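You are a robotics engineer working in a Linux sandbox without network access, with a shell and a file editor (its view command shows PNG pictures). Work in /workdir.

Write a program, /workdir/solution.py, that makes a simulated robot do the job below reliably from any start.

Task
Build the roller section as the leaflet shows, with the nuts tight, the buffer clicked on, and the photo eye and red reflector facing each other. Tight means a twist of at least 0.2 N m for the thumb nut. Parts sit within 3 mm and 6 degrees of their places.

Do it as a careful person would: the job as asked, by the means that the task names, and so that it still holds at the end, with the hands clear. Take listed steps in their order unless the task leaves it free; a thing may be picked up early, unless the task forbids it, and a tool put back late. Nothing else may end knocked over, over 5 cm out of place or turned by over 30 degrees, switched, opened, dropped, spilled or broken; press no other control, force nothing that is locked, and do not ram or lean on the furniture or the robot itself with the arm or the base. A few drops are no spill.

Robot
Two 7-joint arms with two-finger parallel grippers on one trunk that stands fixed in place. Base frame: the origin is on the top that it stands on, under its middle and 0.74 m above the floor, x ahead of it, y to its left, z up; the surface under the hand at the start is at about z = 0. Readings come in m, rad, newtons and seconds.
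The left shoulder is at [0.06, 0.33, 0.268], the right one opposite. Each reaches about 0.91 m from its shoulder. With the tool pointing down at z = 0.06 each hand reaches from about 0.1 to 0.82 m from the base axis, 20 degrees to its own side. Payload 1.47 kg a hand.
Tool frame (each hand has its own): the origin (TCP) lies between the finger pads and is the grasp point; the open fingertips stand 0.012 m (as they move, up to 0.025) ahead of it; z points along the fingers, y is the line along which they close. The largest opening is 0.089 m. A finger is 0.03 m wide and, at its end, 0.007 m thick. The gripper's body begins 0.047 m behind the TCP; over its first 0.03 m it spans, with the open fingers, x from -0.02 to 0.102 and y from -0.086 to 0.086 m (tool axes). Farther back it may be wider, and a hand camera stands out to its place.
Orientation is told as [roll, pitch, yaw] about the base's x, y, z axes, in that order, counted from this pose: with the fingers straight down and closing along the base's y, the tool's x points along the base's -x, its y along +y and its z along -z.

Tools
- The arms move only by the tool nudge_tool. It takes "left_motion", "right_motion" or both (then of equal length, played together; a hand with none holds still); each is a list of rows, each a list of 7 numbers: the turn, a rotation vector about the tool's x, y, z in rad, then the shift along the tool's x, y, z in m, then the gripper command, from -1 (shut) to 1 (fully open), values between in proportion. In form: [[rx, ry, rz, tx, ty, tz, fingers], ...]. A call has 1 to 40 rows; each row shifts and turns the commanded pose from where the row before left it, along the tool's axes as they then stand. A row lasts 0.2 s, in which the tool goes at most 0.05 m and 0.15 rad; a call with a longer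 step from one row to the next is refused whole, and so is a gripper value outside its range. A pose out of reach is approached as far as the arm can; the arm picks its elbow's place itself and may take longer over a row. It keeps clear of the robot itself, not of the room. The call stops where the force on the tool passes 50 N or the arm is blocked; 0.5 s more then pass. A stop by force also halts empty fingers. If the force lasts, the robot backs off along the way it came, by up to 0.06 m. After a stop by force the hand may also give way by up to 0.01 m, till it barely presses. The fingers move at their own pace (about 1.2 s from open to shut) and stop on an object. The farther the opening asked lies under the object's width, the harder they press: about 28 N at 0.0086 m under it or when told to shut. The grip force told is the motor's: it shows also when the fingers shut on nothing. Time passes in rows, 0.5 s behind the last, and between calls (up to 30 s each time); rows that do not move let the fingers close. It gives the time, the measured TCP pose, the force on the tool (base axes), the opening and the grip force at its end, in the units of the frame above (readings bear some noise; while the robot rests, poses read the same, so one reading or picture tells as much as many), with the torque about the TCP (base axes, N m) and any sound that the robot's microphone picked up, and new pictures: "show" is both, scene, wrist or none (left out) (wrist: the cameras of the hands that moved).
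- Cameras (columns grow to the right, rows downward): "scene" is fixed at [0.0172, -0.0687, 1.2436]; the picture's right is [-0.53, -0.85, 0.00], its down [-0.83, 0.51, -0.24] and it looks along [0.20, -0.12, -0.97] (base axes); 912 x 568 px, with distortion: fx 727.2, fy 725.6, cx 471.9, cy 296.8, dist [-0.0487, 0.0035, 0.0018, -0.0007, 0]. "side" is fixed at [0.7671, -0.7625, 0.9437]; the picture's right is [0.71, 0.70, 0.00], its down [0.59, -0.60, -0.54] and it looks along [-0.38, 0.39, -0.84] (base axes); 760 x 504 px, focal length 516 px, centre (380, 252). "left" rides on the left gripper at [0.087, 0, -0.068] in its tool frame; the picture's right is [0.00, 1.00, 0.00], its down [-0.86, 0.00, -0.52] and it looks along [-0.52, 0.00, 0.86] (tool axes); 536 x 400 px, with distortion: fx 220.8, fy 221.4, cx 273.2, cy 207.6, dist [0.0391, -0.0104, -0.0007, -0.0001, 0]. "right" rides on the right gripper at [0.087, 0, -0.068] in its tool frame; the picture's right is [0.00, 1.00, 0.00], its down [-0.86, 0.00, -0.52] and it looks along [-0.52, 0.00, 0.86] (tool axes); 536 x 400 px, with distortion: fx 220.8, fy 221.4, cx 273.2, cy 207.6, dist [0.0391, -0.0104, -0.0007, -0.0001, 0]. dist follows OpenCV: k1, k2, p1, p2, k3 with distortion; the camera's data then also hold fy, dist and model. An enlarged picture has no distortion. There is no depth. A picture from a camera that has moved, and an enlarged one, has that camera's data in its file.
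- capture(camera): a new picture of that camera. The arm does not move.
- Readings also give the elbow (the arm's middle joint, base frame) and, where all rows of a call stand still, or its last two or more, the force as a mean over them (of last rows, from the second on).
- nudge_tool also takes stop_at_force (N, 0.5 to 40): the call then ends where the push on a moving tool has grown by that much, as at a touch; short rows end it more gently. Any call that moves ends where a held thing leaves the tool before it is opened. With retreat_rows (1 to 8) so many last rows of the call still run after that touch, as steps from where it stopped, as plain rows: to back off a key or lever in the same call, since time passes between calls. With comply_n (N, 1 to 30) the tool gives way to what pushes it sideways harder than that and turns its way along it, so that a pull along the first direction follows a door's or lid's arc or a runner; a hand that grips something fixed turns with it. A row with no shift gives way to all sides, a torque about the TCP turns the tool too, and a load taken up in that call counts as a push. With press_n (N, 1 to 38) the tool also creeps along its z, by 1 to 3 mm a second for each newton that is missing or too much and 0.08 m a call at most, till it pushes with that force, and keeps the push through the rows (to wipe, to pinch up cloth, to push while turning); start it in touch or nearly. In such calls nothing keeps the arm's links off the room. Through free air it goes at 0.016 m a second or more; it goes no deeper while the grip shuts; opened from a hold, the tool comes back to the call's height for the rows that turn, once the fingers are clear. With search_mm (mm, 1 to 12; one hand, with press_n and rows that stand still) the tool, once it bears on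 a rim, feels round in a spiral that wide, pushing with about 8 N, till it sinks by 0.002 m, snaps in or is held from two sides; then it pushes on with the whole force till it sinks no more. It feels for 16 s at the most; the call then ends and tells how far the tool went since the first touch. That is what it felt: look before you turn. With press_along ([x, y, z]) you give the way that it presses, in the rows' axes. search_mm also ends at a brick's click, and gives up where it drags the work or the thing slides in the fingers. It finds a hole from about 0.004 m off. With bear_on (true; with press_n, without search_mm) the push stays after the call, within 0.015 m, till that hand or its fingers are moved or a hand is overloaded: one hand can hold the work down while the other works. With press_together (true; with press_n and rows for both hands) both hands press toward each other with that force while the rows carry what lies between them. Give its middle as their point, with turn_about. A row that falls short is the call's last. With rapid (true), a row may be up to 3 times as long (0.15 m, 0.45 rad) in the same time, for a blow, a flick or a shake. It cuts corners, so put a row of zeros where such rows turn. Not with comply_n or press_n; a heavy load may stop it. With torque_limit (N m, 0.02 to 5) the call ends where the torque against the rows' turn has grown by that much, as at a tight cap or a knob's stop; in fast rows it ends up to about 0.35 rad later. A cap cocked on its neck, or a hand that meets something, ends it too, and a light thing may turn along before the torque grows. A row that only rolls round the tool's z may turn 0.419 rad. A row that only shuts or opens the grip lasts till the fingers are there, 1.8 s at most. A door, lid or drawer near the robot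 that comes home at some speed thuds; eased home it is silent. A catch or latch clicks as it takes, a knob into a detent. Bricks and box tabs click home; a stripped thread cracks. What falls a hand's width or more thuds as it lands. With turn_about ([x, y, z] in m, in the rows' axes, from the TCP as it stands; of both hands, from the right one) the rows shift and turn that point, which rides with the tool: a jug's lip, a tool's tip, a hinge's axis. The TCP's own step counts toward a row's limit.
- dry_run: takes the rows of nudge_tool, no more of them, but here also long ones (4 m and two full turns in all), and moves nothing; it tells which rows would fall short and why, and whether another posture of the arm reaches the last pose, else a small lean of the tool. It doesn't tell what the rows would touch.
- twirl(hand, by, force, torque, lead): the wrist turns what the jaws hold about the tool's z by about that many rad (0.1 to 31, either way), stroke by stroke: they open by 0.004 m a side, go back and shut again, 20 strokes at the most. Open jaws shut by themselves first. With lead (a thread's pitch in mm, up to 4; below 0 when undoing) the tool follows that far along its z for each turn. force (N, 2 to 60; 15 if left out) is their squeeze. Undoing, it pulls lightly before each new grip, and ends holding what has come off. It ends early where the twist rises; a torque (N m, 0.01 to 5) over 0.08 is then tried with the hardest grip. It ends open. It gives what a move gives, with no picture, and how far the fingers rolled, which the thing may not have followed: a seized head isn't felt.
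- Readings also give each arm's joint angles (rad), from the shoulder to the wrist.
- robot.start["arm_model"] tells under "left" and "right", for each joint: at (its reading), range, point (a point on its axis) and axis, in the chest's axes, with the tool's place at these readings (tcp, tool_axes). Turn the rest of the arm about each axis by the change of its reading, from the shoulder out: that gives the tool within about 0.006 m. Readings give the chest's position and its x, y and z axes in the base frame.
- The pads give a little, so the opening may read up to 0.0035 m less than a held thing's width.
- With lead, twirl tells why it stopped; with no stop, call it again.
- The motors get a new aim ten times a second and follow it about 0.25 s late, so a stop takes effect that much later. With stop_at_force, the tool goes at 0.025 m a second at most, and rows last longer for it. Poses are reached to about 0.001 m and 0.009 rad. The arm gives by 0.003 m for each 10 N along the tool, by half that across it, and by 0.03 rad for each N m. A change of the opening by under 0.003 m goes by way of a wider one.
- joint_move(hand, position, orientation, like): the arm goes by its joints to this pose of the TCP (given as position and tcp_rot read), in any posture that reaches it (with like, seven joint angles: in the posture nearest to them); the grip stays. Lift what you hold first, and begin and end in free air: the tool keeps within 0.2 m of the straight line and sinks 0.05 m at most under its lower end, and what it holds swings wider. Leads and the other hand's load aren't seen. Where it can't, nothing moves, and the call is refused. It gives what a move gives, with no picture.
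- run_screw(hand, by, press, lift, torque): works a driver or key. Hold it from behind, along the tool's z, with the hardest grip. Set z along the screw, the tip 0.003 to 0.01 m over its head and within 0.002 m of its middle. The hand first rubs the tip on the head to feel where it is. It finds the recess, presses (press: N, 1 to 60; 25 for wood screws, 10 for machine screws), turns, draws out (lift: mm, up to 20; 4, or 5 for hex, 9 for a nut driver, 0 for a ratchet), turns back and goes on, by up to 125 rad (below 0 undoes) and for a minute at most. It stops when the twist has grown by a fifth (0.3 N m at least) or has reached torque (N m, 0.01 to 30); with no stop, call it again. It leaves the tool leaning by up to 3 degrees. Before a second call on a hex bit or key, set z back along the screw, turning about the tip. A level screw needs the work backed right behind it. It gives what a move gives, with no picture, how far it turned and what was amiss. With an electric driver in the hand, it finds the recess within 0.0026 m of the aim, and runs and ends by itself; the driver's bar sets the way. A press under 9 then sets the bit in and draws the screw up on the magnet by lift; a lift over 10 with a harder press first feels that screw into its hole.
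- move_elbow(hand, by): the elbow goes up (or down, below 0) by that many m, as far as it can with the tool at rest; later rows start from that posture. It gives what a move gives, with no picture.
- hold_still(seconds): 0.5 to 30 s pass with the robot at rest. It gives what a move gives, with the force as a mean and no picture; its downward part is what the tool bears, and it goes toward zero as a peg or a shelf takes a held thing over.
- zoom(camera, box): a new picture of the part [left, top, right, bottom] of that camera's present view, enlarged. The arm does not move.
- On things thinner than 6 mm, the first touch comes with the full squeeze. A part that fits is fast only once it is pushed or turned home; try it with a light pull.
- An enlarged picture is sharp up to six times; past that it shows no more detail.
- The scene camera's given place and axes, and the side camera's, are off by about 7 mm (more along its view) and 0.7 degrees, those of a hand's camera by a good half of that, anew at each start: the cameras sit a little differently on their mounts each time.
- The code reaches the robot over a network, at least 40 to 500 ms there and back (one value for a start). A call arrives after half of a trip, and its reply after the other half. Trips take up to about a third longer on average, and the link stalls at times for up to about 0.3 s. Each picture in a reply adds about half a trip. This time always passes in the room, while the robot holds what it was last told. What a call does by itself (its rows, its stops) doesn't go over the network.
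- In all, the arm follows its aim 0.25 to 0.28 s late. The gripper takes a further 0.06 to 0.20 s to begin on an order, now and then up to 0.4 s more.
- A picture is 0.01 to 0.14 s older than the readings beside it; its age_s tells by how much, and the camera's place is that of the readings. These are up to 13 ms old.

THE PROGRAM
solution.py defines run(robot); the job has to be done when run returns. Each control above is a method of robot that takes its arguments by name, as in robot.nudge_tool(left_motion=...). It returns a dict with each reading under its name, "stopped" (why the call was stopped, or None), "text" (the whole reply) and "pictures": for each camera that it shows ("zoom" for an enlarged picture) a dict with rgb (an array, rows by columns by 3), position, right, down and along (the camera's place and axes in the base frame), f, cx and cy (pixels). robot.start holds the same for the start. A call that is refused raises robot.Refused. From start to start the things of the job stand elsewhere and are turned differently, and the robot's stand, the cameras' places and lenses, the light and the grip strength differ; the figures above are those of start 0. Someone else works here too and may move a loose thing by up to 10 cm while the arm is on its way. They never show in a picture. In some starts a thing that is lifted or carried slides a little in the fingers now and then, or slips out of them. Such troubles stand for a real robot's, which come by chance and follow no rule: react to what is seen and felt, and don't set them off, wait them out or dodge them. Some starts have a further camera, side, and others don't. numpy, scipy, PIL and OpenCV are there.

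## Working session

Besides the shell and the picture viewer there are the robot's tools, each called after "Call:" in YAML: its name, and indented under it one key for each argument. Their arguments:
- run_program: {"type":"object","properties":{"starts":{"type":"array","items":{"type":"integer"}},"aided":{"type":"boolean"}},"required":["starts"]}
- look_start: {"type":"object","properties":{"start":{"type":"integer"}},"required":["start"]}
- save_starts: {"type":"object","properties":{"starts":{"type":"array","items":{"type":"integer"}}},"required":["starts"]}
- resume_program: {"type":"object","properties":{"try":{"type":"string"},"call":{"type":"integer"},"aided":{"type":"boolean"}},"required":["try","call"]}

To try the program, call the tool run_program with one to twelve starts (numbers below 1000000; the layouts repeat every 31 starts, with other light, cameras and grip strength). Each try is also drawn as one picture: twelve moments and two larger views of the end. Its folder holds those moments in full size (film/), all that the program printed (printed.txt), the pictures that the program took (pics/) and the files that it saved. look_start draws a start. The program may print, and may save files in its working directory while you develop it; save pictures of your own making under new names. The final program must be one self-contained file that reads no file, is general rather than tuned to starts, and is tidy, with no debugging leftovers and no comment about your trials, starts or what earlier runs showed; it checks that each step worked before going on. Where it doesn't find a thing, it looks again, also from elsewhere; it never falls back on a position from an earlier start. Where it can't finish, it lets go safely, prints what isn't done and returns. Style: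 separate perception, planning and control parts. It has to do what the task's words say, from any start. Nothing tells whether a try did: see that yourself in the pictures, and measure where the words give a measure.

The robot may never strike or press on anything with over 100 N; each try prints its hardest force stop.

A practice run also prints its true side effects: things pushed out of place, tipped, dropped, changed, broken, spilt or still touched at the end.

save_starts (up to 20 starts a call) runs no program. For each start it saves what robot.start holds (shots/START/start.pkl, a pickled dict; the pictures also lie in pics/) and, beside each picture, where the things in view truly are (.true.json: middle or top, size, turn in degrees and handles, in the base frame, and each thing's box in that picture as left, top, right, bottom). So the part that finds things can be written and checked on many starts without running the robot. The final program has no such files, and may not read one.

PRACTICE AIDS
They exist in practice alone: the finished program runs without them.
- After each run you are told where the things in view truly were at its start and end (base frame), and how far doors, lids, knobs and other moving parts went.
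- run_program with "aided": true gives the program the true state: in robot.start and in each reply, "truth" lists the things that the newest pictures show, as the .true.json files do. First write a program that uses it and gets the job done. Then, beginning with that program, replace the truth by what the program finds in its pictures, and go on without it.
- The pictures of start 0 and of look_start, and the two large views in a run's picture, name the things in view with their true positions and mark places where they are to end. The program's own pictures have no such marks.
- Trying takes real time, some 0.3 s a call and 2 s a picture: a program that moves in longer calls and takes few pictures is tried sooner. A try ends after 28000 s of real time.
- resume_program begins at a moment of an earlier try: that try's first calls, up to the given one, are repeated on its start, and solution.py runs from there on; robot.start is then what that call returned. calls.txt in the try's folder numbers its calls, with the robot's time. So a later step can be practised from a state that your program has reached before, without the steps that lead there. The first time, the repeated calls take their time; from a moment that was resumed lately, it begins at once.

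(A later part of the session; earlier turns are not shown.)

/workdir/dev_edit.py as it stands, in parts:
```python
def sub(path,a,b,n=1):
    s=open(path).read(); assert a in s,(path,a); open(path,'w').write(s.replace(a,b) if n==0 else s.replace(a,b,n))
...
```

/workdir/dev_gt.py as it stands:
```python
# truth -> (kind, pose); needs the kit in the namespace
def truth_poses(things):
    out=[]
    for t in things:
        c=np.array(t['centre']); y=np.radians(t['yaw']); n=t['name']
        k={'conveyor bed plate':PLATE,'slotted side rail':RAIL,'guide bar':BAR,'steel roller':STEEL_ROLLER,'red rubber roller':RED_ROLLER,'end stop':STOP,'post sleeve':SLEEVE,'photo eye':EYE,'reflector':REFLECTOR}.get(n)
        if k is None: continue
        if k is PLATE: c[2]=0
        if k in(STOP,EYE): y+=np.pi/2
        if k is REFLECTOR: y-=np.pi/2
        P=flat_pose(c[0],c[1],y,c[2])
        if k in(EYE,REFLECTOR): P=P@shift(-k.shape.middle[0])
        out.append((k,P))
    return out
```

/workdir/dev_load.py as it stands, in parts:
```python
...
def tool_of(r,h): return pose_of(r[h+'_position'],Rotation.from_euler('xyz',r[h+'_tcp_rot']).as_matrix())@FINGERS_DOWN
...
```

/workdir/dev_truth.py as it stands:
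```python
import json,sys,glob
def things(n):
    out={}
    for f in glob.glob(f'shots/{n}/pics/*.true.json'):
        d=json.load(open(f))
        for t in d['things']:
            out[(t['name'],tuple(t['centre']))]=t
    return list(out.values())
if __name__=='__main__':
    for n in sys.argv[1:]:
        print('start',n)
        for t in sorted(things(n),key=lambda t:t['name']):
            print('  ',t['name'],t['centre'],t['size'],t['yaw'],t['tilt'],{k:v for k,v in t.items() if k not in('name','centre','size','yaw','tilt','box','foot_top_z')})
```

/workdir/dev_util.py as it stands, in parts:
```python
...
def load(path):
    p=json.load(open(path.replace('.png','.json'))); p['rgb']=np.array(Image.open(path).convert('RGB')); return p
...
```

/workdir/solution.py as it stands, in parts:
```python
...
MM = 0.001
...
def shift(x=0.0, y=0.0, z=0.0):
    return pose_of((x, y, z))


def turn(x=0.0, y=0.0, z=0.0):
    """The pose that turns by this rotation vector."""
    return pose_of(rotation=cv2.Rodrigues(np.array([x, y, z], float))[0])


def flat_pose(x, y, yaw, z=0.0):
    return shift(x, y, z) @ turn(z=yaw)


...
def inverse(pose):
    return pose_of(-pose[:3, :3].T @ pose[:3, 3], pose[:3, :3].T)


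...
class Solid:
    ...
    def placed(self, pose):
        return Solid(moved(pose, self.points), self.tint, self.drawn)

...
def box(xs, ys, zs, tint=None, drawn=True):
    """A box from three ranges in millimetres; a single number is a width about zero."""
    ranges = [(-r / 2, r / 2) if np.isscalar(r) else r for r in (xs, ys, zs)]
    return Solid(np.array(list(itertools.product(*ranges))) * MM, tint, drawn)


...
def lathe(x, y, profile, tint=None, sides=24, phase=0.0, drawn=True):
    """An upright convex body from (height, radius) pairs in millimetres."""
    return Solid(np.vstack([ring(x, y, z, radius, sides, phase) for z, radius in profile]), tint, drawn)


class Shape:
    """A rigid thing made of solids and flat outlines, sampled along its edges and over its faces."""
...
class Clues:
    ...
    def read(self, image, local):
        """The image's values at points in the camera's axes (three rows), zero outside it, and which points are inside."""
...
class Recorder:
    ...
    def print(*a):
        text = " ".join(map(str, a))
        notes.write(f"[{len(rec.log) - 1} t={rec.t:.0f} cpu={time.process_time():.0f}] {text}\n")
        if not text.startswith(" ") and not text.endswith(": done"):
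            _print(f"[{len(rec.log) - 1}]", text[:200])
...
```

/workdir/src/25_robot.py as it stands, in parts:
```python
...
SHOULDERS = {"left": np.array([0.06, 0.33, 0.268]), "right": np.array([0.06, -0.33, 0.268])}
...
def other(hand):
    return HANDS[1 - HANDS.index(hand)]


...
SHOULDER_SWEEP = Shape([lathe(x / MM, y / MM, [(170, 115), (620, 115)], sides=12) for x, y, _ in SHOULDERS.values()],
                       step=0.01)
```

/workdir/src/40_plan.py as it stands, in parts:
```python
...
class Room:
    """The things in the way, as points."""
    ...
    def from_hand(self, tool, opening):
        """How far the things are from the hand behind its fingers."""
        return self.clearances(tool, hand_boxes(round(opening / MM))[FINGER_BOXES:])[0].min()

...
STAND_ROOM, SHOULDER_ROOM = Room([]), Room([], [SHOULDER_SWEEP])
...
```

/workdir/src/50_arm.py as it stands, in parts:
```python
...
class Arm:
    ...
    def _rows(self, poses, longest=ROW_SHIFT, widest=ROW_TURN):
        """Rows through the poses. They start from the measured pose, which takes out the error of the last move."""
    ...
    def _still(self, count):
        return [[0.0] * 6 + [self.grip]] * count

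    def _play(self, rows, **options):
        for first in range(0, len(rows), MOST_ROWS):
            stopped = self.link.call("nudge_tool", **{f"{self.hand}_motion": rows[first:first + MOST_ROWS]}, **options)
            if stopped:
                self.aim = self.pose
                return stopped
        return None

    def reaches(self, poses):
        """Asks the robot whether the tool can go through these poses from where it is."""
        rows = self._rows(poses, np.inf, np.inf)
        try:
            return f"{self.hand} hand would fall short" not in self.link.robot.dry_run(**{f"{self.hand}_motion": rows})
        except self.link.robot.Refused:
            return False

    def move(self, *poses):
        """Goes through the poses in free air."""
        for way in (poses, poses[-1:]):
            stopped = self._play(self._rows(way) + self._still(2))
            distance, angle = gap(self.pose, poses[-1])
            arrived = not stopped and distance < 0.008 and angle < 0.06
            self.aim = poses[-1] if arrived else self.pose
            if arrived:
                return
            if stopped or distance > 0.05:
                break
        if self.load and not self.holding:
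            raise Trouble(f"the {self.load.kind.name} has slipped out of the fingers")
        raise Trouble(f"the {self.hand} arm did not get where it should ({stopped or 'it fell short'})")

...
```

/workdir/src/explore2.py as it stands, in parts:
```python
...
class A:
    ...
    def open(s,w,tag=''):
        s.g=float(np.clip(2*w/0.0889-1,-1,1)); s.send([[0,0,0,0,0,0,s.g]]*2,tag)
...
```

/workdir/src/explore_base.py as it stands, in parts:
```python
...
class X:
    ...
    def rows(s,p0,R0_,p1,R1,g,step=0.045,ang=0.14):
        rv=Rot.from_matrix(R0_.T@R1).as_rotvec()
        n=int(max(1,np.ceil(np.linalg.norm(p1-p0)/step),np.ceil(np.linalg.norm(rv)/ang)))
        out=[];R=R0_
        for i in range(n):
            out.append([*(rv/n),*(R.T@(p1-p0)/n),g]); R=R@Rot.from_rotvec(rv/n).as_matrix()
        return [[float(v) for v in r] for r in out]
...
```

```bash
cd /workdir; cat src/40_plan.py
```

```text
# ======================================================================================================================
# Planning: reach, clearance, routes, and which hand takes which part where
# ======================================================================================================================

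TRAVEL_HEIGHT, LONG_PART_HEIGHT, SURVEY_HEIGHT, LOWEST_HOVER = 0.17, 0.25, 0.36, 0.145
ROW_SHIFT, ROW_TURN = 0.045, 0.14
MOST_ROLL = 2.6
AMPLE = 0.03


def to_polar(hand, tool):
    """The tool's reach, bearing and height about the shoulder, the wrist's roll, and the tool's lean (two numbers)."""
    offset = tool[:2, 3] - SHOULDERS[hand][:2]
    bearing = np.arctan2(offset[1], offset[0])
    local = turn(z=-bearing) @ tool @ FINGERS_DOWN
    lean = unit(np.cross(UP, local[:3, 2])) * np.arccos(np.clip(local[2, 2], -1.0, 1.0))
    return np.array([np.linalg.norm(offset), bearing, tool[2, 3], wrapped(yaw_of(turn(*-lean) @ local) - np.pi), *lean[:2]])


def from_polar(hand, polar):
    reach, bearing, height, roll, *lean = polar
    outward = flat_pose(*SHOULDERS[hand][:2], bearing, height) @ shift(reach)
    return outward @ turn(*lean) @ turn(z=roll + np.pi) @ FINGERS_DOWN


def aloft(hand, reach, bearing):
    """The tool's pose high over the table at this reach and this bearing (degrees outward) from the shoulder."""
    return from_polar(hand, [reach, OUTWARD[hand] * np.radians(bearing), SURVEY_HEIGHT, 0, 0, 0])


def stretch(hand, tool):
    """How far the wrist is from the shoulder."""
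    wrist = tool[:3, 3] - WRIST_BEHIND * tool[:3, 2] - SHOULDERS[hand]
    along = wrist @ tool[:3, 2]
    return float(np.hypot(along, np.linalg.norm(wrist - along * tool[:3, 2]) - WRIST_ASIDE))


def in_reach(hand, tool):
    return 0.15 < stretch(hand, tool) < 0.615


def strain(hand, tool):
    """A cost for poses near the limits of the arm, infinite beyond them."""
    _, bearing, _, roll, *_ = to_polar(hand, tool)
    if not in_reach(hand, tool) or abs(roll) > MOST_ROLL or abs(bearing) > 2.0:
        return np.inf
    length, to_other = stretch(hand, tool), np.linalg.norm(tool[:2, 3] - SHOULDERS[other(hand)][:2])
    return (0.1 * abs(roll) + 2 * max(0.0, abs(roll) - 2.1) + 15 * max(0.0, length - 0.55, 0.2 - length)
            + 25 * max(0.0, 0.21 - to_other))


def hover_over(hand, tool, kind):
    """Where the hand waits and looks before it goes to this pose, or None if it can't get high enough."""
    hover = tool @ shift(z=-0.1)
    for height in np.arange(LONG_PART_HEIGHT if kind in LONG_PARTS else TRAVEL_HEIGHT, LOWEST_HOVER, -0.02):
        hover[2, 3] = height
        if in_reach(hand, hover):
            return hover
    return None


class Room:
    """The things in the way, as points."""

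    def __init__(self, things, shapes=(STAND,)):
        self.points = np.vstack([shape.skin for shape in shapes]
                                + [moved(thing.pose, thing.kind.shape.skin) for thing in things])

    def clearances(self, pose, boxes):
        """How far each of the boxes (lower and upper corners in this pose's axes) is from things and from the table."""
        middles, halves = boxes.mean(axis=1), (boxes[:, 1] - boxes[:, 0]) / 2
        heights = moved(pose, middles)[:, 2] - halves @ np.abs(pose[2, :3])
        local = moved(inverse(pose), self.points[self.points[:, 2] > heights.min() - AMPLE])
        local = local[((local > boxes[:, 0].min(axis=0) - AMPLE) & (local < boxes[:, 1].max(axis=0) + AMPLE)).all(axis=1)]
        outside = np.maximum(np.abs(local[:, None] - middles) - halves, 0.0)
        return np.sqrt((outside * outside).sum(axis=2).min(axis=0, initial=AMPLE ** 2)), heights

    def round_hand(self, tool, opening):
        """The clearance of the fingers, and that of the rest of the hand."""
        distances, heights = self.clearances(tool, hand_boxes(round(opening / MM)))
        fingers = distances[:FINGER_BOXES].min() if heights[:FINGER_BOXES].min() > 0.9 * MM else 0.0
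        return fingers, min(distances[FINGER_BOXES:].min(), heights[FINGER_BOXES:].min())

    def from_hand(self, tool, opening):
        """How far the things are from the hand behind its fingers."""
        return self.clearances(tool, hand_boxes(round(opening / MM))[FINGER_BOXES:])[0].min()

    def round_part(self, kind, pose):
        return np.min(self.clearances(pose, np.array([[kind.shape.low, kind.shape.high]])))

    def admits(self, kind, pose):
        """Whether a part can get into this pose, even if it brushes against things there."""
        return self.clearances(pose, np.array([[kind.shape.low + 5 * MM, kind.shape.high - 5 * MM]]))[0][0] > 0


STAND_ROOM, SHOULDER_ROOM = Room([]), Room([], [SHOULDER_SWEEP])


def route(room, hand, start, end, opening, load=None):
    """Tool poses between two polar ones along which the hand and its load keep clear, or None."""
    def clearance(tool):
        if not in_reach(hand, tool):
            return 0.0
        spaces = [*room.round_hand(tool, opening)]
        if load:
            spaces += [each.round_part(load.kind, tool @ inverse(load.hold)) for each in (room, SHOULDER_ROOM)]
        return min(spaces)

    ends = [from_polar(hand, polar) for polar in (start, end)]
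    at_ends = min(clearance(tool) for tool in ends)
    wanted = np.clip(at_ends - 2 * MM, 3 * MM, 16 * MM)

    def clear(tool):
        space = clearance(tool)
        return space >= wanted or (space >= at_ends and gap(tool, ends[0])[0] < 0.1 and tool[2, 3] > start[2] + 0.02)

    for height, reach, rolls in itertools.product((0.0, 0.23, 0.3, SURVEY_HEIGHT), (None, 0.45, 0.33), range(3)):
        first, last = start.copy(), end.copy()
        for corner in (first, last):
            corner[0], corner[2] = reach or corner[0], max(corner[2], height)
        middle = (first + last) / 2
        middle[3] = (middle[3], start[3], end[3])[rolls]
        poses = polar_path(hand, [start, first, middle, last, end])
        if all(map(clear, poses[:-1])):
            return poses
    return None


def polar_path(hand, corners):
    """Tool poses a row apart along straight lines in polar coordinates."""
    poses = []
    for a, b in zip(corners, corners[1:]):
        change = b - a
        rows = max(np.linalg.norm([change[0], change[1] * max(a[0], b[0]), change[2]]) / ROW_SHIFT,
                   np.linalg.norm([change[1] + change[3], *change[4:]]) / ROW_TURN)
        count = int(np.ceil(rows * 1.02 - 1e-6))
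        poses += [from_polar(hand, a + change * (k + 1) / count) for k in range(count)]
    return poses or [from_polar(hand, corners[-1])]


def upright(kind, pose):
    return plainest(kind, pose)[2, 2] > 0.99


def extent(kind, pose, direction):
    """Where a part in this pose begins and ends along a direction."""
    along = moved(pose, kind.shape.corners) @ direction
    return along.min(), along.max()


def closing_directions(kind, pose):
    """The directions, not too steep, along which the fingers can close on a part, each with a cost."""
    if abs(pose[2, 2]) > 0.8 and kind.spin >= 4:
        return [((pose @ spin)[:3, 1], 0.0) for spin in spins(kind.spin)]
    return [(way * pose[:3, axis], 0.0 if axis == 1 else 1.0) for axis in range(3) for way in (1, -1)
            if abs(pose[2, axis]) < 0.72 and kind.shape.high[axis] - kind.shape.low[axis] < WIDEST - 4 * MM]


def rests(kind, pose, closing):
    """The attitudes in which a part that is held along this direction can be laid down, each with the turn about that
    direction that it takes."""
    level = unit(closing * (1, 1, 0))
    squared = swinging(closing, level) @ pose_of(rotation=pose[:3, :3])
    axis = squared[:3, np.abs(closing @ pose[:3, :3]).argmin()]
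    for tip in wrapped(np.arctan2(np.cross(axis, UP) @ level, axis @ UP), np.pi / 2) + np.array([0, -np.pi / 2, np.pi / 2]):
        rest = turn(*level * tip) @ squared
        if abs(tip) < 1.6 and np.ptp(extent(kind, rest, UP)) < 0.1:
            yield rest, tip


def quarter_turns(kind, pose):
    """How often a part that lies flat must be laid on another face before it stands upright."""
    return 0 if upright(kind, pose) else 1 if plainest(kind, pose)[2, 2] > -0.5 else 2


@dataclass(eq=False)
class Grasp:
    """A way to hold a part: hold is the tool's pose in the part's axes, planned the same before any slipping, rest the
    attitude in which the part can then be laid down, and sag how far it has slid toward the fingertips."""
    kind: Kind
    hold: np.ndarray
    width: float
    cost: float
    rest: np.ndarray
    sag: float = 0.0

    def __post_init__(self):
        self.planned = self.hold


def grasp_on(kind, pose, closing, rest, lean=0.0, offset=0.0, rise=0.0):
    """The grasp with the fingers closing along this direction and leaning about it, or None if the pads would miss.

    The fingers are drawn back where they would touch the ground, now or when the part is laid down."""
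    down = unit(closing[2] * closing - UP)
    axes = pose_of(rotation=np.column_stack([np.cross(closing, down), closing, down])) @ turn(y=lean)
    across, forward = axes[:3, 0], axes[:3, 2]
    near, far = extent(kind, pose, closing)
    depth = kind.depth if lean == 0 and upright(kind, pose) else max(kind.depth, 7 * MM)
    tips = pose[:3, 3] + closing * ((near + far) / 2 - pose[:3, 3] @ closing) + depth * forward + offset * across
    for up in (-down, pose[:3, :3] @ rest[2, :3]):
        lowest = tips @ up - 0.015 * abs(across @ up)
        tips = tips + up * max(0.0, extent(kind, pose, up)[0] + 2 * MM - lowest)
    tool = shift(*(tips - rise * down - tip_reach(far - near) * forward)) @ axes
    points = moved(inverse(tool) @ pose, np.vstack([kind.shape.edge_points, kind.shape.face_points]))
    touched = points[(np.abs(points[:, 0]) < 0.012) & (np.abs(points[:, 1]) > (far - near) / 2 - 0.3 * MM)]
    if tip_reach(far - near) - touched[:, 2].min(initial=np.inf) < 4.5 * MM:
        return None
    return Grasp(kind, inverse(pose) @ tool, far - near, 50 * abs(offset) + 400 * rise, rest)


LEANS = np.radians([0, -15, 15, -28, 30, -35, 45, 55, 62])
QUARTER_TURN_COST = 6.0
FACE_TO_FACE = {NUT: 5 * MM, STOP: 8 * MM}
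SHOVING_RISES = (2.5 * MM, 12 * MM, 21 * MM)
LEANING_RISES = {SLEEVE: 13 * MM, EYE: 0.0, REFLECTOR: 0.0}


def plain_grasps(thing, rise=0.0):
    """The grasps from straight above on a part that lies flat."""
    for closing, cost in closing_directions(thing.kind, thing.pose):
        for offset in thing.kind.offsets if abs(closing @ thing.pose[:3, 0]) < 0.5 else (0.0,):
            grasp = grasp_on(thing.kind, thing.pose, closing, pose_of(rotation=thing.pose[:3, :3]), 0.0, offset, rise)
            if grasp:
                grasp.cost += cost
                yield grasp


def final_grasps(thing):
    """The grasps by which an upright part can be built in. At a post the hand may have to lean back, so that its camera
    clears the leaflet."""
    yield from plain_grasps(thing)
    kind, rest = thing.kind, pose_of(rotation=thing.pose[:3, :3])
    for closing, cost in closing_directions(kind, thing.pose) if kind in LEANING_RISES else ():
        grasp = grasp_on(kind, thing.pose, closing, rest, 0.2, 3 * MM, LEANING_RISES[kind])
        if grasp:
            yield replace(grasp, cost=cost + 1.5)


def giving_grasps(thing):
    """For a part that one hand can't turn upright, the grasps that leave the other hand room to take it over:
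    a long part is held off its middle, an inverted one by its upper half, and a nut that lies on its head by its collar."""
    if thing.inverted:
        return [grasp for grasp in plain_grasps(thing, FACE_TO_FACE[thing.kind]) if grasp.width < WIDEST / 2]
    if thing.kind in LONG_PARTS:
        return [grasp for grasp in plain_grasps(thing) if abs(grasp.hold[0, 3]) > LONG_OFFSETS[-2] - MM]
    if thing.kind is NUT and thing.pose[2, 2] < -0.99:
        return [Grasp(NUT, spin @ shift(z=-3.2 * MM - tip_reach(COLLAR)), COLLAR, 0.0, pose_of(rotation=thing.pose[:3, :3]))
                for spin in spins(NUT.spin)]
    return []


def all_grasps(thing, cramped):
    """The grasps by which a part can be laid elsewhere, the cheapest first; the quarter turns still needed after it count
    toward the cost. With cramped, those that take hold of it further from its middle."""
    kind, pose, grasps = thing.kind, thing.pose, []
    for closing, cost in closing_directions(kind, pose):
        offsets = kind.offsets if abs(closing @ pose[:3, 0]) < 0.5 else (0.0,)
        places = [(offset, 0.0) for offset in offsets]
        if cramped:
            further = max(offsets) * 1.4 + 6 * MM
            places = list(itertools.product((*offsets[:3], further, -further), (0.0, 3.5 * MM, 7 * MM, 12 * MM)))
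        for rest, tip in rests(kind, pose, closing):
            turns = quarter_turns(kind, rest)
            if not thing.askew and abs(tip) > 0.1 and turns >= quarter_turns(kind, pose):
                continue
            for lean, (offset, rise) in itertools.product(LEANS, places):
                within = LEANS.min() - 0.01 < lean + tip < LEANS.max() + 0.01
                grasp = within and grasp_on(kind, pose, closing, rest, lean, offset, rise)
                if grasp:
                    grasp.cost += cost + 3 * max(abs(lean), abs(lean + tip)) + QUARTER_TURN_COST * turns
                    grasps.append(grasp)
    return sorted(grasps, key=lambda grasp: grasp.cost)


def shoving_grasps(thing, direction):
    """The poses of the shut fingers just behind a part that is to be pushed in this direction, the cheapest first.
    They may lean, and stay above low neighbours."""
    kind, pose, sideways = thing.kind, thing.pose, np.cross(UP, direction)
    behind = pose[:3, 3] + direction * (extent(kind, pose, direction)[0] - 5 * MM - pose[:3, 3] @ direction)
    behind[2], top = extent(kind, pose, UP)
    leans = [np.zeros(3)] + [angle * spin[:3, :3] @ direction for angle in (0.35, 0.6) for spin in spins(8)]
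    grasps = []
    for lean, aside, rise, spin in itertools.product(leans, (0.0, 5 * MM, -5 * MM), SHOVING_RISES, spins(4)):
        axes = turn(*lean) @ turn(z=np.arctan2(direction[1], direction[0])) @ spin @ FINGERS_DOWN
        ahead, below = np.abs([direction, UP] @ axes[:3, :2]) @ (15 * MM, 12 * MM)
        tips = behind - ahead * direction + (below + rise) * UP + aside * sideways
        if tips[2] < top - 4 * MM:
            hold = inverse(pose) @ shift(*tips) @ axes @ shift(z=-tip_reach(0.0))
            grasps.append(Grasp(kind, hold, 0.0, 3 * np.linalg.norm(lean) + 60 * abs(aside) + 40 * rise, np.eye(4)))
    return sorted(grasps, key=lambda grasp: grasp.cost)


@dataclass(eq=False)
class Access:
    """How a hand gets to a tool pose: from which hover and direction, and how wide its open fingers are there."""
    hand: str
    tool: np.ndarray
    hover: np.ndarray
    back: np.ndarray
    opening: float
    cost: float

    def before(self, tool, distance):
        return shift(*distance * self.back) @ tool

    def way_in(self):
        return [self.before(self.tool, distance) for distance in (NEAR, NEARER, 0.0)]

    def resembles(self, access):
        distance, angle = gap(self.tool, access.tool)
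        return self.hand == access.hand and distance < 5 * MM and angle < 0.12


@dataclass(eq=False)
class Transfer:
    """One hand takes a thing and brings it to a target pose: its place, a spot on the table from which it can go on,
    or a pose in the air where the other hand takes it over, by the grasp and the access in taking. A thing that is
    shoved is not gripped but pushed along."""
    thing: Thing
    grasp: Grasp
    pick: Access
    put: Access
    target: np.ndarray
    final: bool = False
    taking: tuple = ()
    shoved: bool = False

    @property
    def cost(self):
        return self.grasp.cost + self.pick.cost + self.put.cost


PICK_GAPS, RELEASE_GAPS, SHUT_GAPS = (np.array(gaps) * MM for gaps in ([12, 8, 5, 3.5, 2.4, 1.6], [8, 5, 2.5], [1]))
SHOVES = (0.025, 0.05, 0.09, 0.14, 0.18)
NEAR, NEARER = 0.06, 0.032
MEETINGS, MEETING_DISTANCE = ((0.4, 0.24), (0.34, 0.27), (0.45, 0.3)), 0.11


def access(room, hand, grasp, pose, gaps, least):
    """The way to a part in this pose with the best of the fingers' gaps, or None where there is no room for it."""
    tool = pose @ grasp.hold
    cost = strain(hand, tool)
    hover = hover_over(hand, tool, grasp.kind) if cost < np.inf else None
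    if hover is None or room.round_hand(tool, min(WIDEST, grasp.width + 2 * gaps[-1]))[1] < 5 * MM:
        return None
    openings = np.minimum(WIDEST, grasp.width + 2 * gaps)
    (fingers, body), opening = max(((room.round_hand(tool, opening), float(opening)) for opening in openings),
                                   key=lambda entry: min(entry[0][0], entry[0][1] / 3))
    if fingers < least or body < 5 * MM:
        return None
    for back in (UP, -tool[:3, 2]):
        way = (shift(*NEARER / 2 * back) @ tool, shift(*NEARER * back) @ tool, shift(*NEAR * back) @ tool, hover)
        spaces = np.min([room.round_hand(above, opening) for above in way], axis=0)
        if spaces[0] >= least and spaces[1] >= 5 * MM:
            crowding = 3 * max(0.0, 1 - fingers / gaps[:2].min()) + 3 * max(0.0, 1 - min(body, spaces[1]) / (20 * MM))
            crowding += 2 * (SHOULDER_ROOM.round_hand(tool, opening)[1] < 2 * MM)
            return Access(hand, tool, hover, back, opening, cost + crowding)
    return None


def picking(room, hand, grasp, pose):
    """Rollers lie close together, but they are round and guide the fingers in."""
    return access(room, hand, grasp, pose, PICK_GAPS, (0.2 if grasp.kind in ROLLERS else 1.5) * MM)


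def in_the_air(hand, tool, opening):
    """The way to a pose in free air, along the fingers."""
    return Access(hand, tool, tool @ shift(z=-MEETING_DISTANCE), -tool[:3, 2], opening, strain(hand, tool))


class Planner:
    """Lists the transfers that bring a step's part to its place, or nearer to it, the best first.

    Parts that are astray, having fallen or come to lie on the plate, come first, before anything is built over them."""

    def __init__(self, scene, step, busy_hand):
        self.scene, self.step, self.busy_hand = scene, step, busy_hand
        self.room = Room(scene.things)
        self.parts = scene.loose_of(step.kind)
        self.astray = [thing for thing in self.parts
                       if not self._ready(thing) or extent(thing.kind, thing.pose, UP)[0] > 8 * MM]
        self.places = [scene.plate.pose @ step.place @ spin for spin in spins(step.kind.spin)]
        self._rooms, self._placings = {}, {}

    @staticmethod
    def _ready(thing):
        return not thing.askew and not thing.inverted and upright(thing.kind, thing.pose)

    def _ranked(self, transfers):
        return sorted(transfers, key=lambda transfer: transfer.cost + 0.3 * (transfer.pick.hand != self.busy_hand))

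    def transfers(self):
        for parts in (self.astray, [thing for thing in self.parts if thing not in self.astray]):
            yield from self._ranked(transfer for thing in parts for transfer in self._onward(thing, self.room, thing))
            for cramped, thing in itertools.product((False, True), parts):
                yield from self._detours(thing, cramped, self.room)
            for thing in parts if self.step.kind in ROLLERS else ():
                yield from self._detours(thing, True, self._wedging_room(thing))

    def shoves(self):
        """The transfers that push a part out of a spot where it can't be gripped."""
        moves = [move for thing in self.parts for move in self._moves(thing)]
        for _, thing, way in sorted(moves, key=lambda move: move[0]):
            yield from self._ranked(itertools.islice(self._shoves(thing, way), 24))[:6]

    def _moves(self, thing):
        """The free straight ways of a part along its own axes, each with the cost of gripping it after that, by when
        one that is askew will lie flat."""
        kind, others, table, flat = thing.kind, self.scene.without(thing), self.scene.table, thing.pose
        if thing.askew:
            spot, attitude, _ = nearest_rest(thing)
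            flat = spot @ laid(kind, attitude, extent(kind, thing.pose, UP)[0])
        room, grasps = Room(others), all_grasps(Thing(kind, plainest(kind, flat)), False)[:40]
        for axis, sign in itertools.product(thing.pose[:3, :3].T, (1, -1)):
            for way in np.outer(SHOVES, sign * unit(axis * (1, 1, 0))) if abs(axis[2]) < 0.72 else ():
                pose = shift(*way) @ plainest(kind, flat)
                passed = (shift(*part) @ thing.pose for part in spaced(np.zeros(3), way, 0.01))
                on_table = (pose[:2, 3] > table.low + 0.08).all() and (pose[:2, 3] < table.high - 0.08).all()
                if not on_table or not all(room.admits(kind, each) for each in passed):
                    break
                there = Room(others + [Thing(kind, pose)])
                costs = [grasp.cost + pick.cost for grasp in grasps for hand in HANDS
                         for pick in [picking(there, hand, grasp, pose)] if pick]
                if costs:
                    yield min(costs) + 10 * np.linalg.norm(way), thing, way

    def _shoves(self, thing, way):
        room, target = Room(self.scene.without(thing)), shift(*way) @ thing.pose
        for grasp, hand in itertools.product(shoving_grasps(thing, unit(way)), HANDS):
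            pick = access(self.room, hand, grasp, thing.pose, SHUT_GAPS, 0.2 * MM)
            put = pick and access(room, hand, grasp, target, SHUT_GAPS, 0.2 * MM)
            if put:
                tools = [shift(*part) @ pick.tool for part in spaced(np.zeros(3), way, 0.015)]
                fingers, body = np.min([room.round_hand(tool, pick.opening) for tool in tools], axis=0)
                if fingers > 0 and body > 5 * MM and min(STAND_ROOM.from_hand(tool, 0.0) for tool in tools) > 0.022:
                    yield Transfer(thing, grasp, pick, put, target, shoved=True)

    def _wedging_room(self, roller):
        """A finger can work its way in between two rollers that lie close, as if the other one were thinner."""
        return Room([Thing(ROLLER_CORE, thing.pose) if thing.kind in ROLLERS and thing is not roller else thing
                     for thing in self.scene.things])

    def _placing_room(self, absent):
        """What is round the place once this part has been taken up, or None if another one is in the place's way."""
        if absent not in self._rooms:
            strays = Room([thing for thing in self.astray if thing is not absent])
            free = min(strays.round_part(self.step.kind, shift(z=rise) @ self.places[0]) for rise in (0.0, self.step.entry))
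            self._rooms[absent] = Room(self.scene.without(absent)) if free > 0.5 * MM else None
        return self._rooms[absent]

    def placing(self, hand, grasp, place, absent=None):
        """The way to a place, or None unless the fingers have room there both shut and open."""
        absent = absent if absent in self.astray else None
        key, room = (hand, absent, (place @ grasp.hold).round(4).tobytes()), self._placing_room(absent)
        if key not in self._placings:
            way = room and access(room, hand, grasp, place, RELEASE_GAPS, 0.2 * MM)
            self._placings[key] = way if way and room.round_hand(way.tool, grasp.width + 2 * MM)[0] > 0 else None
        return self._placings[key]

    def twirlings(self):
        """The grasp on a nut that sits at the start of its thread, and the ways to it; first those from which the hand
        has room to turn to either side."""
        raised = [shift(z=THREAD_LENGTH) @ place for place in self.places]
        grasp, ranked = next(plain_grasps(Thing(NUT, raised[0]))), []
        for hand in HANDS:
            ways = [self.placing(hand, grasp, place) for place in raised]
            costs = np.array([way.cost if way else 10.0 for way in ways])
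            swept = np.mean([np.roll(costs, by) for by in range(-2, 3)], axis=0) + (hand != self.busy_hand)
            ranked += [(cost, way) for cost, way in zip(swept, ways) if way]
        return grasp, [way for _, way in sorted(ranked, key=lambda entry: entry[0])]

    def _onward(self, thing, room, absent):
        """The transfers that take a part that lies flat to its place, or to the other hand if it has to be turned."""
        if thing.askew:
            return
        for grasp, hand in itertools.product(final_grasps(thing) if self._ready(thing) else giving_grasps(thing), HANDS):
            if self._ready(thing):
                puts = [(put, place, True) for place in self.places
                        for put in [self.placing(hand, grasp, place, absent)] if put]
            else:
                puts = list(self._meetings(thing, hand, grasp))
            pick = puts and picking(room, hand, grasp, thing.pose)
            if pick:
                yield Transfer(thing, grasp, pick, *min(puts, key=lambda entry: entry[0].cost))

    def _meetings(self, thing, hand, grasp):
        """Where the hand can hold a part out, leaning to its own side, so that the other one gets it nearer upright by
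        leaning to the other side."""
        kind = thing.kind
        lean = turn(x=-OUTWARD[hand] * (np.pi / 2 if kind in FACE_TO_FACE else np.pi / 4))
        for (x, z), spin in itertools.product(MEETINGS, spins(2)):
            put = in_the_air(hand, shift(x, 0.0, z) @ lean @ spin @ FINGERS_DOWN, grasp.width + 20 * MM)
            target = put.tool @ inverse(grasp.hold)
            rest = lean @ pose_of(rotation=target[:3, :3])
            nearer = thing.inverted or quarter_turns(kind, rest) < quarter_turns(kind, thing.pose)
            if not nearer or self.room.round_part(kind, target) < 0.02:
                continue
            takings = [(taken, in_the_air(other(hand), target @ taken.hold, taken.width + 24 * MM))
                       for taken in plain_grasps(Thing(kind, rest), FACE_TO_FACE.get(kind, 0.0))
                       if abs(taken.hold[0, 3] + grasp.hold[0, 3]) < MM and taken.width < WIDEST / 2]
            taking = min(takings, key=lambda entry: entry[1].cost)
            put.cost += taking[1].cost
            if put.cost < np.inf:
                yield put, target, False, taking

    def _detours(self, thing, cramped, room):
        """The transfers that lay a part elsewhere on the table. They are checked in batches, as that takes time."""
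        grasps = all_grasps(thing, cramped)
        for first in range(0, len(grasps), 40):
            picks = [(grasp, pick) for grasp in grasps[first:first + 40] for hand in HANDS
                     for pick in [picking(room, hand, grasp, thing.pose)] if pick]
            for grasp, pick in sorted(picks, key=lambda entry: entry[0].cost + entry[1].cost)[:8]:
                for put, target in itertools.islice(self.set_downs(pick.hand, grasp, thing), 1):
                    yield Transfer(thing, grasp, pick, put, target)

    def _can_go_on(self, thing, room, absent):
        if self._ready(thing) or giving_grasps(thing):
            return any(onward.cost < 7 for onward in self._onward(thing, room, absent))
        turns = quarter_turns(thing.kind, thing.pose)
        return any(picking(room, hand, grasp, thing.pose) for grasp in all_grasps(thing, False)
                   if grasp.cost < QUARTER_TURN_COST * turns for hand in HANDS)

    def set_downs(self, hand, grasp, absent=None, going_on=True):
        """The ways to free spots on the table, and the part's poses there; with going_on, only spots from which a hand
        can go on with it."""
        others = self.scene.without(absent)
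        for target in itertools.islice(self._spots(others + self.scene.bumps, hand, grasp), 24 if going_on else 200):
            there = Thing(grasp.kind, plainest(grasp.kind, target))
            room = Room(others + [there])
            put = access(room, hand, grasp, target, RELEASE_GAPS, 2 * MM)
            if put and (not going_on or self._can_go_on(there, room, absent)):
                yield put, target

    def _spots(self, others, hand, grasp):
        """Poses of a held part on the table, those with the most room and the easiest reach first."""
        kind, table = grasp.kind, self.scene.table
        area = Map((0.1, max(table.low[1] + 0.05, -0.62)), (0.62, min(table.high[1] - 0.05, 0.62)), 4 * MM)
        free = area.free_space(Room(others).points)
        hands = [each for each in HANDS if in_reach(each, shift(z=0.1) @ self.places[0] @ FINGERS_DOWN)]
        places = np.array(list(itertools.product(*(np.arange(low, high, 0.02) for low, high in zip(area.low, area.high)))))
        reaches = {each: np.linalg.norm(places - SHOULDERS[each][:2], axis=1) for each in HANDS}
        awkward = {each: 15 * np.maximum(np.abs(reach - 0.43) - 0.13, 0.0) for each, reach in reaches.items()}
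        costs = awkward[hand] + np.min([awkward[each] for each in hands or HANDS], axis=0)
        wanted = 0.06 if upright(kind, grasp.rest) and abs((grasp.rest @ grasp.hold)[2, 2]) > 0.9 else 0.11
        found = []
        for yaw in np.arange(0, 2 * np.pi, np.pi / 8):
            rest = turn(z=yaw - yaw_of(grasp.rest @ grasp.hold)) @ laid(kind, grasp.rest)
            outline = moved(rest, kind.shape.skin[::max(1, len(kind.shape.skin) // 120)])[:, :2]
            spaces = sample(free, (places[:, None] + outline - area.low) / area.cell, cv2.BORDER_CONSTANT).min(axis=1)
            total = np.where(spaces > 0.012, costs + 2.4 * np.maximum(1 - spaces / wanted, 0.0), np.inf)
            for _ in range(4):
                index = total.argmin()
                target = shift(*places[index]) @ rest
                found.append((total[index] + strain(hand, target @ grasp.hold), target))
                total[np.linalg.norm(places - places[index], axis=1) < 0.07] = np.inf
        return [target for cost, target in sorted(found, key=lambda entry: entry[0]) if cost < np.inf]
```

```bash
cd /workdir; cat > /tmp/e1.py <<'E'
exec(open('/workdir/dev_edit.py').read())
sub('/workdir/src/25_robot.py', '''                       step=0.01)
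''', '''                       step=0.01)
SHOULDER_HOUSING = Shape([lathe(0, 0, [(0, 48), (110, 48)], sides=12).placed(shift(z=0.268) @ turn(x=np.pi / 2)),
                          box(96, (-110, 0), (268, 400))], step=6 * MM)
''')
sub('/workdir/src/40_plan.py', '''STAND_ROOM, SHOULDER_ROOM = Room([]), Room([], [SHOULDER_SWEEP])

''', '''STAND_ROOM, SHOULDER_ROOM, HOUSING_ROOM = Room([]), Room([], [SHOULDER_SWEEP]), Room([], [SHOULDER_HOUSING])


def near_shoulder(hand, first_joint, tool, opening):
    """Whether a tool pose brings the other hand close to this arm's shoulder housing, which turns with the first joint."""
    return HOUSING_ROOM.from_hand(inverse(flat_pose(*SHOULDERS[hand][:2], -first_joint)) @ tool, opening) < 12 * MM

''')
sub('/workdir/src/50_arm.py', '''    def reaches(self, poses):''', '''    def _play_with_care(self, rows):
        """Those of the rows that pass close by the other arm's shoulder go slowly, and end at a touch."""
        idle = other(self.hand)
        joint, tool, close = self.link.reading[f"{idle}_joint angles"][0], self.pose, []
        for index, row in enumerate(rows):
            tool = tool @ shift(*row[3:6]) @ turn(*row[:3])
            close += [index] * bool(near_shoulder(idle, joint, tool, self.opening))
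        if not close:
            return self._play(rows)
        first, last = max(close[0] - 1, 0), close[-1] + 2
        print("  careful", self.hand, first, last, len(rows))
        return self._play(rows[:first]) or self._play(rows[first:last], stop_at_force=10) or self._play(rows[last:])

    def reaches(self, poses):''')
sub('/workdir/src/50_arm.py', '''            stopped = self._play(self._rows(way) + self._still(2))
''', '''            stopped = self._play_with_care(self._rows(way) + self._still(2))
''')
E
./py /tmp/e1.py; cat dev_edit.py; cat dev_load.py; ./mk; awk 'length>124' solution.py; ./py dev_names.py | tail -4; ls runs | tail -12
```

```text
def sub(path,a,b,n=1):
    s=open(path).read(); assert a in s,(path,a); open(path,'w').write(s.replace(a,b) if n==0 else s.replace(a,b,n))
def cut(path,start,end,new):
    s=open(path).read(); a=s.index(start); b=len(s) if end is None else s.index(end,a); open(path,'w').write(s[:a]+new+s[b:])
import glob,pickle,time,sys
for f in sorted(glob.glob('/workdir/src/[0-9]*.py')): exec(compile(open(f).read(),f,'exec'))
exec(open('/workdir/dev_gt.py').read())
from dev_util import sheet
import dev_truth
np.set_printoptions(precision=2,suppress=True,linewidth=200)
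def tool_of(r,h): return pose_of(r[h+'_position'],Rotation.from_euler('xyz',r[h+'_tcp_rot']).as_matrix())@FINGERS_DOWN
def load_views(run):
    cams={h:Camera() for h in HANDS}; V=[]
    for h,r,p,t in pickle.load(open(f'/workdir/runs/{run}/log.pkl','rb')):
        V.append(View(p,cams[h],tool_of(r,h),r[h+'_opening'])); V[-1].hand=h; V[-1].tag=t
    return cams,V
def drawn(v,things,k=1):
    im=cv2.resize(v.rgb,None,fx=k,fy=k,interpolation=cv2.INTER_CUBIC)
    for t in things:
        o=Outline(v,t.kind.shape,t.pose,[b for b in things if b is not t],most=600)
        if len(o.points):
            for p in o.project(t.pose)[0]: cv2.circle(im,tuple(np.round((p+0.5)*k-0.5).astype(int)),1 if k>1 else 0,(255,0,255),-1)
    return im

def symmetries(k): return [f@s for f in ([np.eye(4),FLIP] if k.flips else [np.eye(4)]) for s in spins(k.spin)]
def err(t,G):
    c=[(gap(t.pose@s,g)[0]+0.01*gap(t.pose@s,g)[1],gap(t.pose@s,g)) for k,g in G if k is t.kind for s in symmetries(t.kind)]
    return '' if not c else '%.1f/%.0f'%(min(c)[1][0]*1000,np.degrees(min(c)[1][1]))
from PIL import Image
import os,json
def load_log(run):
    run=glob.glob(f'/workdir/runs/{run}')[0]
    log=pickle.load(open(run+'/log.pkl','rb')); pics=sorted(glob.glob(run+'/pics/*_zoom.png'),key=lambda f:int(os.path.basename(f).split('_')[0])); k=0
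    for e in log:
        if e[0]=='zoom': e[2]['pictures']['zoom']['file']=pics[k]; k+=1
    return log
def picture(e):
    p=dict(e[2]['pictures']['zoom']); p['rgb']=np.array(Image.open(p['file']).convert('RGB')); return p
def views_of(run,first=0,last=10**9,calibrated=False):
    log=load_log(run); cams={h:Camera() for h in HANDS}; V=[]
    if calibrated:
        for h,c in load_scene(run)[1].items(): cams[h]=c
    for i,e in enumerate(log):
        if 'left_position' in e[2]: r=e[2]
        if e[0]=='zoom' and first<=i<=last:
            h=e[1]['camera']; v=View(picture(e),cams[h],tool_of(r,h),r[h+'_opening']); v.hand=h; v.n=i; v.truth=e[2].get('truth'); V.append(v)
    return cams,V
KINDS={k.name:k for k in (*PARTS,RACK,PLATE,LEAFLET)}
def load_scene(run):
    T,lo,hi,C=pickle.load(open(glob.glob(f'/workdir/runs/{run}')[0]+'/scene.pkl','rb'))
    T=[Thing(KINDS[n],p,s) for n,p,s in T]
    sc=Scene.__new__(Scene); sc.plate=T[0]; sc.built=[]; sc.bumps=[]; sc.table=Map(lo,hi); sc.leaflet=next((t for t in T if t.kind is LEAFLET),None)
    sc.loose=[t for t in T if t.kind not in(PLATE,LEAFLET)]
    return sc,{h:Camera(c[0],c[1],c[2]*(135 if c[2][1]<2 else 1)) for h,c in C.items()}
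class Diverged(BaseException): pass
class Replay:
    """Plays a log back to the program."""
    class Refused(Exception): pass
    def __init__(s,run,until=10**9):
        s.log=load_log(run); s.i=0; s.until=until; s.start=dict(s.log[0][2])
        for p in s.start['pictures'].values(): p['rgb']=np.zeros((400,536,3),np.uint8)
    def __getattr__(s,name):
        def call(**kw):
            s.i+=1
            if s.i>=min(len(s.log),s.until) or s.log[s.i][0]!=name: raise Diverged(s.i,name)
            e=s.log[s.i]
            return dict(e[2],pictures={'zoom':picture(e)}) if name=='zoom' else e[2]
        return call
2847 lines
unused: ['__post_init__']
attributes not defined here: ['Refused', 'T', 'all', 'any', 'append', 'argmax', 'argmin', 'as_matrix', 'as_rotvec', 'astype', 'choice', 'copy', 'default_rng', 'dirichlet', 'dry_run', 'exponential', 'extend', 'fromkeys', 'get', 'imag', 'index', 'integers', 'items', 'join', 'max', 'mean', 'min', 'neighbors', 'norm', 'normal', 'permutation', 'pop', 'prod', 'ravel', 'real', 'reduceat', 'remove', 'reshape', 'round', 'setdefault', 'simplices', 'solve', 'start', 'sum', 'suppress', 'take', 'tobytes', 'tolist', 'transpose', 'uniform', 'values', 'zoom']
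stored, never read: []
long lines: 6
026_start57
026_start58
026_start59
026_start61
031_start1035
031_start52
031_start63
031_start64
031_start65
031_start66
031_start67
031_start68
```

```bash
cd /workdir; cat > /tmp/t7.py <<'E'
exec(open('/workdir/dev_load.py').read())
for run in ['031_start1035','031_start63','031_start64','031_start65','031_start66','031_start67','031_start68','031_start52']:
    log=pickle.load(open(f'/workdir/runs/{run}/log.pkl','rb'))
    r=log[0][2]; n=0; rowsn=0; t0=time.time(); out=[]
    for i,e in enumerate(log):
        if e[0]=='nudge_tool' and 'stop_at_force' not in e[1] and 'press_n' not in e[1]:
            h='left' if 'left_motion' in e[1] else 'right'; rows=e[1][h+'_motion']
            tool=tool_of(r,h); close=[]
            for k,row in enumerate(rows):
                tool=tool@shift(*row[3:6])@turn(*row[:3]); rowsn+=1
                close+=[k]*bool(near_shoulder(other(h),r[other(h)+'_joint angles'][0],tool,r[h+'_opening']))
            if close: out.append((i,h[0],close[0],close[-1],len(rows),(e[2].get('stopped') or '')[:20]))
        if 'left_position' in e[2]: r=e[2]
    print(run,rowsn,round(time.time()-t0,2),out)
E
./py /tmp/t7.py
```

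```text
031_start1035 2689 0.31 [(209, 'r', 33, 36, 37, ''), (211, 'r', 0, 3, 4, 'stopped in row 2 (ri'), (212, 'r', 0, 1, 2, ''), (213, 'r', 0, 4, 5, ''), (214, 'r', 0, 2, 3, ''), (221, 'r', 0, 0, 4, ''), (229, 'r', 3, 3, 7, ''), (230, 'r', 0, 0, 23, '')]
031_start63 3006 0.33 [(144, 'r', 33, 36, 37, ''), (146, 'r', 0, 0, 4, ''), (149, 'r', 1, 5, 6, ''), (150, 'r', 0, 2, 3, ''), (151, 'r', 0, 2, 3, ''), (152, 'r', 0, 0, 37, '')]
031_start64 3102 0.33 [(260, 'r', 0, 0, 4, ''), (265, 'r', 2, 3, 7, ''), (438, 'r', 2, 2, 7, ''), (439, 'r', 0, 2, 12, '')]
031_start65 3074 0.3 [(407, 'r', 35, 37, 38, ''), (409, 'r', 0, 3, 4, ''), (414, 'r', 1, 6, 7, ''), (415, 'r', 0, 1, 18, '')]
031_start66 2628 0.27 [(181, 'r', 39, 39, 40, ''), (182, 'r', 0, 1, 2, ''), (189, 'r', 4, 6, 7, ''), (385, 'r', 39, 39, 40, ''), (386, 'r', 0, 1, 2, ''), (388, 'r', 0, 3, 4, ''), (391, 'r', 0, 2, 3, ''), (393, 'r', 0, 1, 2, ''), (394, 'r', 0, 6, 7, '')]
031_start67 2832 0.29 [(129, 'r', 37, 39, 40, ''), (560, 'r', 32, 34, 35, ''), (562, 'r', 0, 3, 4, ''), (568, 'r', 2, 6, 7, '')]
031_start68 3201 0.33 []
031_start52 2289 0.24 [(365, 'r', 0, 2, 3, ''), (367, 'r', 0, 3, 4, ''), (371, 'r', 0, 1, 2, ''), (372, 'r', 0, 5, 6, '')]
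```

```bash
cd /workdir; cp -r src backup/src_032; cp solution.py backup/solution_032.py; grep -n 'print(' solution.py
```

```text
2363:            print(f"a {thing.kind.name} is not seen where it was")
2545:        print(f"the {thing.kind.name} can't be gripped where it lies, so it is pushed along")
2787:        print(f"{step.name}: the buffer does not click onto it, so it is turned over")
2808:                    print(f"{step.name}: done")
2811:                print(f"{step.name}: {trouble}")
2834:            print("The hand could not be put away:", trouble)
2846:        print(f"Giving up: {reason}. Not done:", ", ".join(step.name for step in STEPS[len(builder.done):]))
```

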